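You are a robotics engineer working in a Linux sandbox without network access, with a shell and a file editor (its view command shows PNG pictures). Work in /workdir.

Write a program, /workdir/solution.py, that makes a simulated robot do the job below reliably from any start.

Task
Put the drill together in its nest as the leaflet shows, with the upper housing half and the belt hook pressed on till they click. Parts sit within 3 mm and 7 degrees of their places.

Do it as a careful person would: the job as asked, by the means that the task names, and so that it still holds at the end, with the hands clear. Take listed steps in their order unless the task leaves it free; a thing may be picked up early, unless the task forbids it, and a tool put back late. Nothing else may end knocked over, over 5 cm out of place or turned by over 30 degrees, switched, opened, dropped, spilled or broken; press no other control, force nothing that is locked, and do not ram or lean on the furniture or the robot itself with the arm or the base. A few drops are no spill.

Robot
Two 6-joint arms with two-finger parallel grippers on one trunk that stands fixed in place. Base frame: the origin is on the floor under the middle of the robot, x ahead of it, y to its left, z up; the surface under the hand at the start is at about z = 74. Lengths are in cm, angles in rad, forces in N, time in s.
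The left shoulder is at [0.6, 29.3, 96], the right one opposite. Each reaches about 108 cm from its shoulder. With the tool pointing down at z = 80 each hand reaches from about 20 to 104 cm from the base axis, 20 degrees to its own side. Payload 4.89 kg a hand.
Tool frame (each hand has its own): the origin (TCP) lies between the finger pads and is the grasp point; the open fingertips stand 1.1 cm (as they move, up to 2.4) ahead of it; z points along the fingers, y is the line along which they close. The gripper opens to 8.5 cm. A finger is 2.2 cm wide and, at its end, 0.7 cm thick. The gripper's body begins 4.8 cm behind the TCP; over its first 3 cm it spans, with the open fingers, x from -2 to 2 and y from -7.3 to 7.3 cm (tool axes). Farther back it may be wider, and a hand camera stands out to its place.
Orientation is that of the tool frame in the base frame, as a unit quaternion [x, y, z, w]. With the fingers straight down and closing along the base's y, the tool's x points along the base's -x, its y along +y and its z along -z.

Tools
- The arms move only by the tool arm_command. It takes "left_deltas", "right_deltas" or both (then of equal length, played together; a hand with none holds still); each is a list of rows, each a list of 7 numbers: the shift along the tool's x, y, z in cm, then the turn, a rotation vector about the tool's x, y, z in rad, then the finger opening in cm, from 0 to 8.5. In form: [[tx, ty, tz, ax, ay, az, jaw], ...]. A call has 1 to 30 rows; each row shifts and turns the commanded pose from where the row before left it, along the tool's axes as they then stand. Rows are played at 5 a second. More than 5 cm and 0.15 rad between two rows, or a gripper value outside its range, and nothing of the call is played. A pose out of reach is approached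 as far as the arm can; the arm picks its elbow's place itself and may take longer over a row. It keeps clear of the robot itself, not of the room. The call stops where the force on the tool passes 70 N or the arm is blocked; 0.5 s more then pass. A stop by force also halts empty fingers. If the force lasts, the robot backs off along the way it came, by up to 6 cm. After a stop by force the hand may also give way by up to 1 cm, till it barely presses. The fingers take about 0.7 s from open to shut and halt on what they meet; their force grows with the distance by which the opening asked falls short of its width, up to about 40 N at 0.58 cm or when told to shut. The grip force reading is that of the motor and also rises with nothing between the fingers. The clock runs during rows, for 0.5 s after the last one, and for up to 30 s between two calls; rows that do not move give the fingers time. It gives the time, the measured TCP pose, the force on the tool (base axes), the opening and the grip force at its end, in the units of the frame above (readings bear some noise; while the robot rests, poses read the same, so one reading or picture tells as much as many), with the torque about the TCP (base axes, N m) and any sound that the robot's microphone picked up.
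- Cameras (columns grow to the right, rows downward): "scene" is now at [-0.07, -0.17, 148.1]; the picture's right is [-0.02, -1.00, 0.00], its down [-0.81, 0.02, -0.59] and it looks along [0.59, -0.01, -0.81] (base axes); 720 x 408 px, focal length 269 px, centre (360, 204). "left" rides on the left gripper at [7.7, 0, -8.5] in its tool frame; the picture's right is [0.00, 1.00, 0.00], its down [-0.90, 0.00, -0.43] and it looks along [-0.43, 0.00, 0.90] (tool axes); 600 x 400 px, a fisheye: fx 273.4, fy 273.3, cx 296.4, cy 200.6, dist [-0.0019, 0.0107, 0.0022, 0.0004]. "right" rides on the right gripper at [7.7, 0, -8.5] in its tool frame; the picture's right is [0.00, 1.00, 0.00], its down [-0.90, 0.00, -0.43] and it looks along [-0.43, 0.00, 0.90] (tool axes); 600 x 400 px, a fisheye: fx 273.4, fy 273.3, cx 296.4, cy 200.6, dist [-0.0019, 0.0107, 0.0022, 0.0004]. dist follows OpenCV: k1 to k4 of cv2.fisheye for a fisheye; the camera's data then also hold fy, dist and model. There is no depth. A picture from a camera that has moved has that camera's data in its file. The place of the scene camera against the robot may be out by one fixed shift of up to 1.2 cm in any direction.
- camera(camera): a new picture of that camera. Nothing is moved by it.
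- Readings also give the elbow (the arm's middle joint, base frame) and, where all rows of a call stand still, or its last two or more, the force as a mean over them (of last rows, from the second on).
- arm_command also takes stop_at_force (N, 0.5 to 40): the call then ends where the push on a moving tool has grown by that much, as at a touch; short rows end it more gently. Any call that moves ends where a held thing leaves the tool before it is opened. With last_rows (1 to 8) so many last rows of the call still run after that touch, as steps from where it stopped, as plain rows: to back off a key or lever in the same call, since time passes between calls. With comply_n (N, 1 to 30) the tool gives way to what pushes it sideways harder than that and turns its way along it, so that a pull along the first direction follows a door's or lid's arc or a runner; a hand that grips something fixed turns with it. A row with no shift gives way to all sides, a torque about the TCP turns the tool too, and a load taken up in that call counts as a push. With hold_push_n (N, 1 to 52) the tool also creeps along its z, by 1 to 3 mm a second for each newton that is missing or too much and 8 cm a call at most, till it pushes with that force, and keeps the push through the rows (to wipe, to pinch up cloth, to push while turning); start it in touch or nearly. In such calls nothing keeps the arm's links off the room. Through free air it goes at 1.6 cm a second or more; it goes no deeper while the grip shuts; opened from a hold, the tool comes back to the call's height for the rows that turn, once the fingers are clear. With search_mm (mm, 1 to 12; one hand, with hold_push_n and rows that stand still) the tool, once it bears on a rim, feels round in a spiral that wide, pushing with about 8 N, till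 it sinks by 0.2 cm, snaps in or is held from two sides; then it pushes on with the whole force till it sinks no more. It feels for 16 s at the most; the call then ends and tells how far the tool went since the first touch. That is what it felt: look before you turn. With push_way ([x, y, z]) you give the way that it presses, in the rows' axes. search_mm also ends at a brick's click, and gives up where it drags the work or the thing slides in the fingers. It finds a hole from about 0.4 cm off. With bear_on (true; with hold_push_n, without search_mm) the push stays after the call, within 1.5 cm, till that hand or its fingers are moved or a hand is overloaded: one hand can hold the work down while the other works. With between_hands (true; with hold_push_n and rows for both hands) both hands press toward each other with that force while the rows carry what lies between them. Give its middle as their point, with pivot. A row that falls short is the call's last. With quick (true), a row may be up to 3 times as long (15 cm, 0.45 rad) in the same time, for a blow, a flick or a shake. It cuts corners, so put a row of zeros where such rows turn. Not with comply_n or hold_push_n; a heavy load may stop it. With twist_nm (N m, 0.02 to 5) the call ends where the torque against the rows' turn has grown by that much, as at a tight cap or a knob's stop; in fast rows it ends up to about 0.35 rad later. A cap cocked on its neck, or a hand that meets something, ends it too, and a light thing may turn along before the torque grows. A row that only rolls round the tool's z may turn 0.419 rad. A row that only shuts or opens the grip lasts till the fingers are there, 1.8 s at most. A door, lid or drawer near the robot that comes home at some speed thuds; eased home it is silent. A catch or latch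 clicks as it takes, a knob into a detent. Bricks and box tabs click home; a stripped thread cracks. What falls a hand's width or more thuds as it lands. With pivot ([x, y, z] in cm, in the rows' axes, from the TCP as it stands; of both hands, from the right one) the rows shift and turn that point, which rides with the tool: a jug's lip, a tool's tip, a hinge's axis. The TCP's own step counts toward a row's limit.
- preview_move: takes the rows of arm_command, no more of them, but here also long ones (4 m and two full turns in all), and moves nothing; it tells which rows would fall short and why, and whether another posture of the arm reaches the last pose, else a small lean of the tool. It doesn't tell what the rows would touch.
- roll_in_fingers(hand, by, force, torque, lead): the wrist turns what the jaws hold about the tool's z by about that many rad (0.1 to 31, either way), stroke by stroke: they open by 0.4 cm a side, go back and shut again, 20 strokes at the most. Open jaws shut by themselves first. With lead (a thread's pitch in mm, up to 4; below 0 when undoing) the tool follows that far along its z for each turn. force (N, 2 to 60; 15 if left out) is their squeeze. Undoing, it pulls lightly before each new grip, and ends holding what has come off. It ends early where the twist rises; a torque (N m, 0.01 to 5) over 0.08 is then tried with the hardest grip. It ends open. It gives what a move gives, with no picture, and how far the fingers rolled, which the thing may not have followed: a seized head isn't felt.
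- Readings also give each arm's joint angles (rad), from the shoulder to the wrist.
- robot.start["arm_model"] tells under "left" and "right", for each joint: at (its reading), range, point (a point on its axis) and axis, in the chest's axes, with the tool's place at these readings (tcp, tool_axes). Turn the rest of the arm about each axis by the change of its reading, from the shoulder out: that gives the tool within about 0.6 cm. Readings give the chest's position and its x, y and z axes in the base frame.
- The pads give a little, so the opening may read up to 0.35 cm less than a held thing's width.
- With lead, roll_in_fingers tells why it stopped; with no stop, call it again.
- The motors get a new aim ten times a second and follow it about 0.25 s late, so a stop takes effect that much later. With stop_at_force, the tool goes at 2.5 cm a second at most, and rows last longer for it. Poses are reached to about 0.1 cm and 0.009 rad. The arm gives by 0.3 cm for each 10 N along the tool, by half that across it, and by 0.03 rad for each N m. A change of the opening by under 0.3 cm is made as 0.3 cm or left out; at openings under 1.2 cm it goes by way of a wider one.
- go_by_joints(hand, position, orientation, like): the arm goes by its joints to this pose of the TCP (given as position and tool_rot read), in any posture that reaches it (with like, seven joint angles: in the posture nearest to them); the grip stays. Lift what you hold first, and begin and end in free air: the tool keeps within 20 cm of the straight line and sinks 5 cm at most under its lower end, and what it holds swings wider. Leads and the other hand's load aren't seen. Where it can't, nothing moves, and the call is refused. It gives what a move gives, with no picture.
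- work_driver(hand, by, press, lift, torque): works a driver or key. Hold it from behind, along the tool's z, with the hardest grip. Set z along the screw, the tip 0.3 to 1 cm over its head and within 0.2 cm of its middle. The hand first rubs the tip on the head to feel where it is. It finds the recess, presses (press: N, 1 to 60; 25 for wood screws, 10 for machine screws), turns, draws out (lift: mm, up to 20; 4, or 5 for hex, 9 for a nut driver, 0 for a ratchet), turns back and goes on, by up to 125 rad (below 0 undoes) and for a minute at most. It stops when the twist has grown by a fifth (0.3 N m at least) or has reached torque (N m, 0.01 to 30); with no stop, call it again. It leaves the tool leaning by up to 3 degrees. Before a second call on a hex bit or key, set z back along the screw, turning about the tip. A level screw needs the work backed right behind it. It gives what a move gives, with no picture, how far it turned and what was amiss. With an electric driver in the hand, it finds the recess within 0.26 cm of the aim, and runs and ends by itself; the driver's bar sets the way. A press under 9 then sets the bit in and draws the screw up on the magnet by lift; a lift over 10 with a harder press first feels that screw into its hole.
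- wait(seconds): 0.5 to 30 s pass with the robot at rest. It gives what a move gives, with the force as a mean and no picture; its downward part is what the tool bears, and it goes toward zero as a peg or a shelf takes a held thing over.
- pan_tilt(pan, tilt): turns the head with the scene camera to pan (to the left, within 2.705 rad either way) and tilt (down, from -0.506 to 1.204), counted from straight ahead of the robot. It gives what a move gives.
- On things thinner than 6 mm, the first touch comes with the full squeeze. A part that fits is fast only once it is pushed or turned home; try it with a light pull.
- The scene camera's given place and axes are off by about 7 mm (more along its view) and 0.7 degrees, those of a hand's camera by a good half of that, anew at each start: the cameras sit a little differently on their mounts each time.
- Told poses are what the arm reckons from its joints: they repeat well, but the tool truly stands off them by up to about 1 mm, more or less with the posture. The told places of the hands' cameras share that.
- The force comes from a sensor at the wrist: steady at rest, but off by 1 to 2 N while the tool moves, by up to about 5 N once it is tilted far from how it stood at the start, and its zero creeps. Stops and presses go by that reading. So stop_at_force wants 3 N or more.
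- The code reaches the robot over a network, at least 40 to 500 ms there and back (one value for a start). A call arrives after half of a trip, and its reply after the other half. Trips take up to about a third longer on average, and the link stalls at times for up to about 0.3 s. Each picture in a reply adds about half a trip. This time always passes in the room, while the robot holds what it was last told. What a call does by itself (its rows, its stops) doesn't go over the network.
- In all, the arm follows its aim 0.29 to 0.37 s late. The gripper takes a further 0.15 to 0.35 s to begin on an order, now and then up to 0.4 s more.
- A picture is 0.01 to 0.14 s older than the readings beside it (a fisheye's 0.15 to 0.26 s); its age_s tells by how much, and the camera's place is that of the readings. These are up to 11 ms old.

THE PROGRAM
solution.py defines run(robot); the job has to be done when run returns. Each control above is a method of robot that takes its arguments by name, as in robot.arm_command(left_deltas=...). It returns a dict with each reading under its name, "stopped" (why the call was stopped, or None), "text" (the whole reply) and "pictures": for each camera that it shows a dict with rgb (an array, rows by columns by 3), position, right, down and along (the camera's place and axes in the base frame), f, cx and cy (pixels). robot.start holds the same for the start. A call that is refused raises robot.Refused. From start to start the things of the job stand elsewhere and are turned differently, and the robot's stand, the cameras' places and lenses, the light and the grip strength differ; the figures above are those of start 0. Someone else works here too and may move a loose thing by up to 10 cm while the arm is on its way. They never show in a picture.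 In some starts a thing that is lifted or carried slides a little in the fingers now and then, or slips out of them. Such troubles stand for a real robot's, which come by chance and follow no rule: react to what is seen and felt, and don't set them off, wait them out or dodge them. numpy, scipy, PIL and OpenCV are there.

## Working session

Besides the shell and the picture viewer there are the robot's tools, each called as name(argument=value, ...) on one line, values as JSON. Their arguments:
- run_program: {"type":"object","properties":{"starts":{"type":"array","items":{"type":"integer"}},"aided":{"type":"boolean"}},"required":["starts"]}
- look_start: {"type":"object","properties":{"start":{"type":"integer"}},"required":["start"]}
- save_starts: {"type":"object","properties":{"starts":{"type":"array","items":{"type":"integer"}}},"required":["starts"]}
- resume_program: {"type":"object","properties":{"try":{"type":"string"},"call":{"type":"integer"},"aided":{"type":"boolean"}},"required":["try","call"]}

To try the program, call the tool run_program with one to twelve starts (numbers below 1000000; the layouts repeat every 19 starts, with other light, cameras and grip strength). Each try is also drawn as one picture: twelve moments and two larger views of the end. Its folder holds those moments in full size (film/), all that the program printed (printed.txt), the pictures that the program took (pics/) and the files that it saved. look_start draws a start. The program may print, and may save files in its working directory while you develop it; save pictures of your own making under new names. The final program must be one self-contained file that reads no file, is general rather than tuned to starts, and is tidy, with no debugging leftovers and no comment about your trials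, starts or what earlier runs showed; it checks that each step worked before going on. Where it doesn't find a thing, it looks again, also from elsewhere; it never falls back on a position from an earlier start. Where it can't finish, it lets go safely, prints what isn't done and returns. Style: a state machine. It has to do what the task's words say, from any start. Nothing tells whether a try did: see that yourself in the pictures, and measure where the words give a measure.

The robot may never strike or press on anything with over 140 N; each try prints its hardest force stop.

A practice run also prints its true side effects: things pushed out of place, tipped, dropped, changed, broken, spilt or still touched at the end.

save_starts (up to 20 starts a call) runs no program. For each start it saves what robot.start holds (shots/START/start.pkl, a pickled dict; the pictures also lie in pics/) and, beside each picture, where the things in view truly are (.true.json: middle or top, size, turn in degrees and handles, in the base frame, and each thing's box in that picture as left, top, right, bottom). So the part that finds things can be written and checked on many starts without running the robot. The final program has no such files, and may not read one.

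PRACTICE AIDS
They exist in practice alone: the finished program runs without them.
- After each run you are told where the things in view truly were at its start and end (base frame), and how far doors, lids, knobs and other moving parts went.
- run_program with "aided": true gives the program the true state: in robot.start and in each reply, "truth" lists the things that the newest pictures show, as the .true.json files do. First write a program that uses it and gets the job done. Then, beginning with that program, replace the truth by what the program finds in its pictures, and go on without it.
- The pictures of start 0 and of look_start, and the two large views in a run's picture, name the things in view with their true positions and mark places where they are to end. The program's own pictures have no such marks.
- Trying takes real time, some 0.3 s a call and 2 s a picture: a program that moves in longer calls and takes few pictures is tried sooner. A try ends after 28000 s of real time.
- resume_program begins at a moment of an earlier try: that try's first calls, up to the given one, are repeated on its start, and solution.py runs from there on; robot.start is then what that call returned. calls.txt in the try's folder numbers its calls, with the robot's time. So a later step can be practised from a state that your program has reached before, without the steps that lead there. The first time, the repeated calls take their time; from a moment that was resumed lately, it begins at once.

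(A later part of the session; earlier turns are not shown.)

View /workdir/v/a.png

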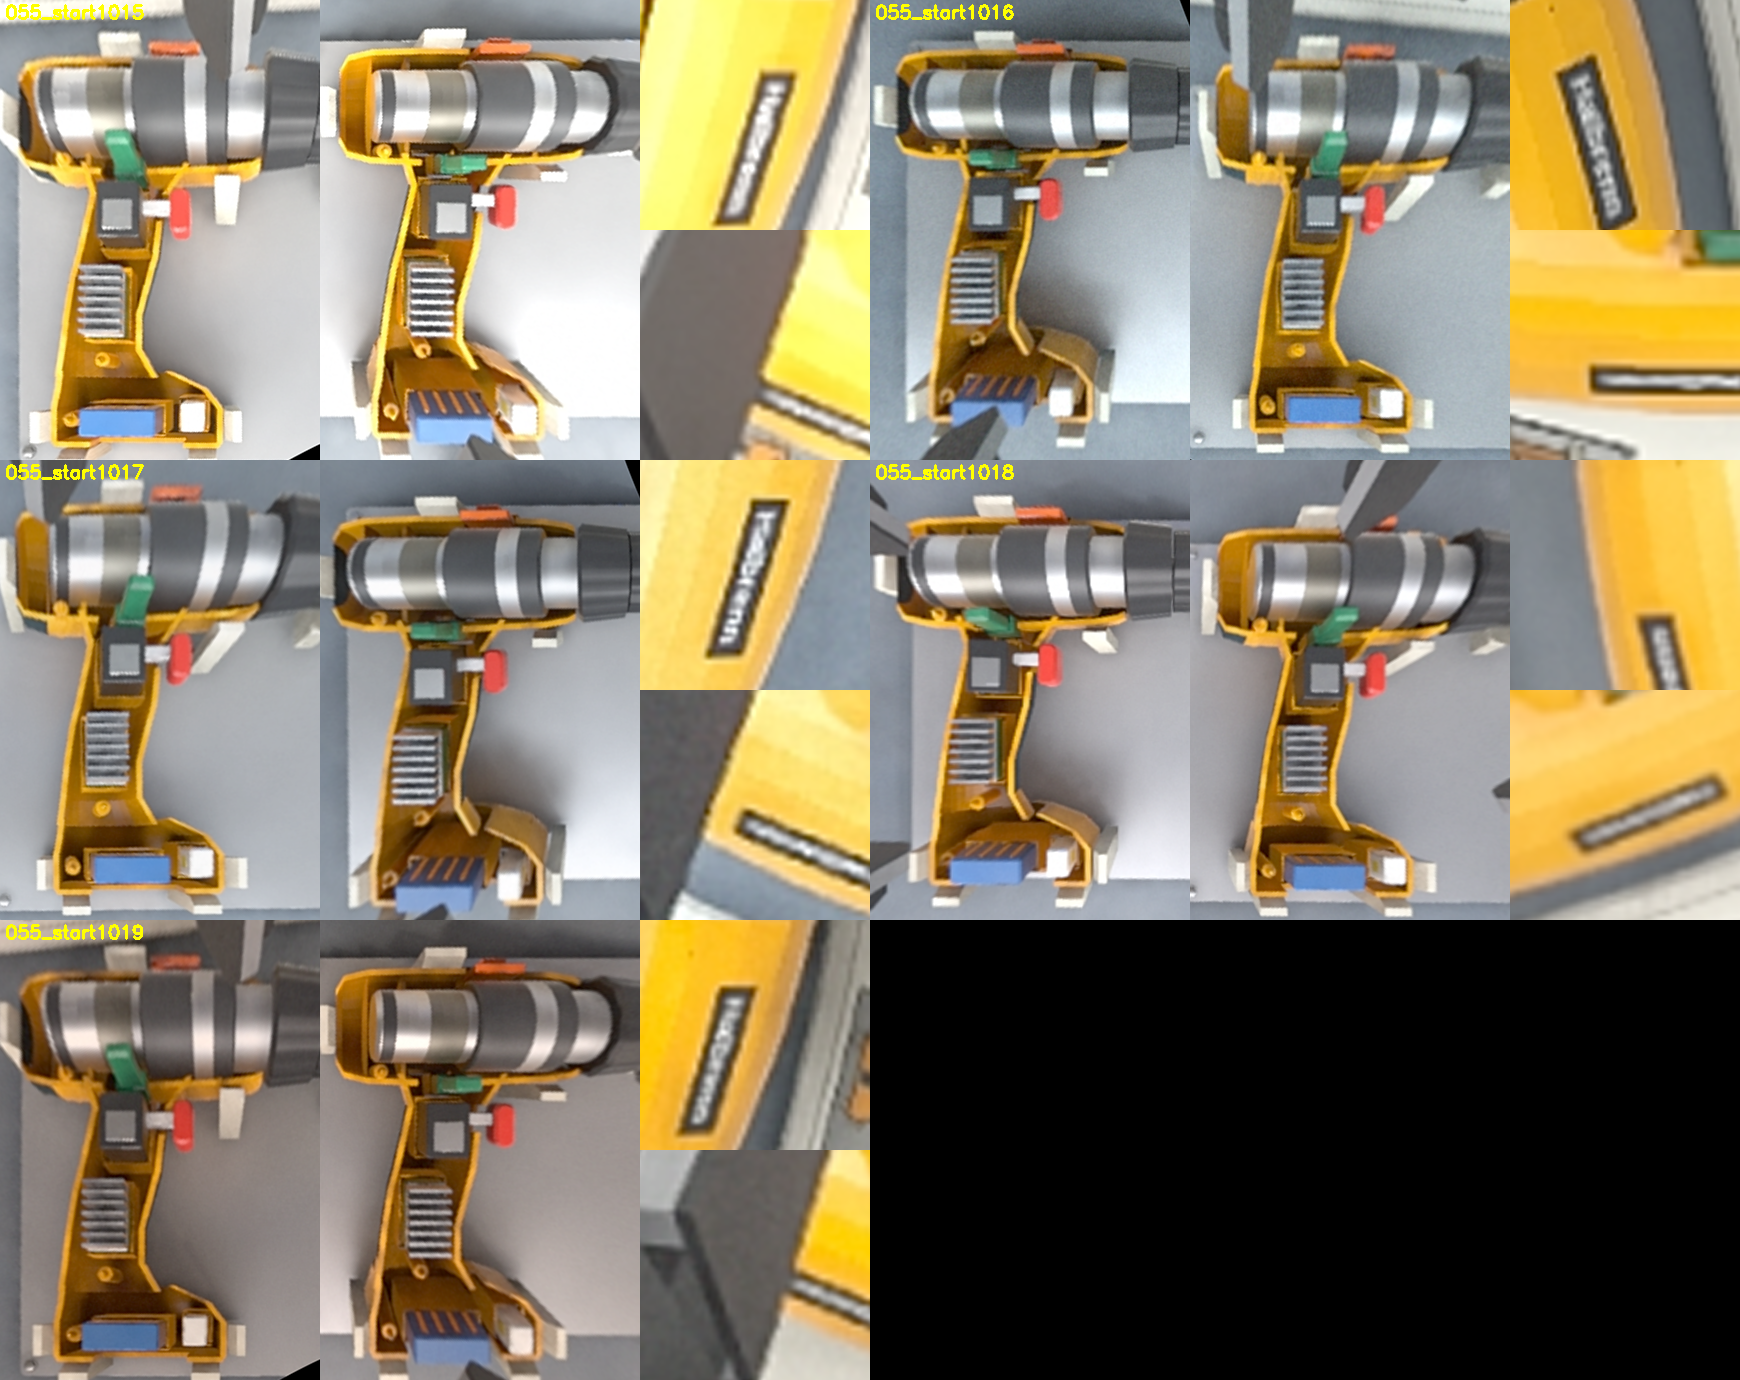

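```bash
cd /workdir; ls -d */*start101[0-9]* 2>/dev/null; for d in $(ls -d */*start101[0-9] 2>/dev/null); do echo "== $d"; cat $d/printed.txt | tail -n 22; done | cut -c1-170 | head -n 260
```

```text
runs/054_start1010
runs/054_start1011
runs/054_start1012
runs/054_start1013
runs/054_start1014
runs/055_start1015
runs/055_start1016
runs/055_start1017
runs/055_start1018
runs/055_start1019
== runs/054_start1010
TAKE: the lower housing half did not come up
TAKE: the lower housing half did not come up
lower housing half: in place
drive unit: in place
speed trigger: in place
motor controller: in place
terminal block: in place
lamp module: in place
gear selector: in place
reversing bar: in place
upper housing half: in place
belt hook: in place
The drill is put together.
== runs/054_start1011
lower housing half: in place
drive unit: in place
speed trigger: in place
motor controller: in place
terminal block: in place
lamp module: in place
gear selector: in place
reversing bar: in place
upper housing half: in place
belt hook: in place
The drill is put together.
== runs/054_start1012
lower housing half: in place
drive unit: in place
speed trigger: in place
motor controller: in place
terminal block: in place
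lamp module: in place
gear selector: in place
reversing bar: in place
upper housing half: in place
belt hook: in place
The drill is put together.
== runs/054_start1013
lower housing half: in place
drive unit: in place
speed trigger: in place
motor controller: in place
terminal block: in place
lamp module: in place
gear selector: in place
reversing bar: in place
upper housing half: in place
belt hook: in place
The drill is put together.
== runs/054_start1014
lower housing half: in place
drive unit: in place
speed trigger: in place
motor controller: in place
terminal block: in place
lamp module: in place
gear selector: in place
reversing bar: in place
upper housing half: in place
TAKE: the belt hook did not come up
belt hook: in place
The drill is put together.
== runs/055_start1015
lower housing half: in place
drive unit: in place
speed trigger: in place
motor controller: in place
terminal block: in place
lamp module: in place
gear selector: in place
reversing bar: in place
upper housing half: in place
belt hook: in place
The drill is put together.
== runs/055_start1016
lower housing half: in place
drive unit: in place
speed trigger: in place
motor controller: in place
terminal block: in place
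TAKE: the fingers did not close on the lamp module
lamp module: in place
gear selector: in place
reversing bar: in place
upper housing half: in place
belt hook: in place
The drill is put together.
== runs/055_start1017
lower housing half: in place
drive unit: in place
speed trigger: in place
motor controller: in place
terminal block: in place
lamp module: in place
TAKE: the gear selector did not come up
gear selector: in place
reversing bar: in place
upper housing half: in place
belt hook: in place
The drill is put together.
== runs/055_start1018
lower housing half: in place
drive unit: in place
speed trigger: in place
motor controller: in place
terminal block: in place
lamp module: in place
gear selector: in place
reversing bar: in place
upper housing half: in place
belt hook: in place
The drill is put together.
== runs/055_start1019
lower housing half: in place
drive unit: in place
speed trigger: in place
motor controller: in place
terminal block: in place
lamp module: in place
gear selector: in place
reversing bar: in place
upper housing half: in place
belt hook: in place
The drill is put together.
```

```bash
cd /workdir; python -m py_compile solution.py && echo compiles; grep -n -E "open\(|pickle|np\.load|imread|imwrite|truth|\.save|TODO|debug|DEBUG|start [0-9]|trial|earlier run" solution.py | head -n 20; grep -n -E "^(import|from) " solution.py; sed -n 1,30p solution.py
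```

```text
compiles
7:import enum
8:import functools
9:import itertools
11:import cv2
12:import numpy as np
13:from scipy.spatial.transform import Rotation
"""Puts a cordless drill together in its nest, with two arms and their hand cameras.

Models of the fixtures and the parts are fitted to the pictures. A state machine (Job, at
the end) then takes the leaflet's steps in turn, and checks each one before it goes on.
"""

import enum
import functools
import itertools

import cv2
import numpy as np
from scipy.spatial.transform import Rotation

# ----------------------------------------------------------------------------
# Geometry. Lengths are in cm; a pose is a 4 x 4 matrix.
# ----------------------------------------------------------------------------

UP = np.array([0.0, 0.0, 1.0])
TABLE = 74.0


def unit(v):
    v = np.asarray(v, float)
    return v / (np.linalg.norm(v, axis=-1, keepdims=True) + 1e-12)


def pose_of(position=(0, 0, 0), rotation=None):
    pose = np.eye(4)
    pose[:3, 3] = position
```

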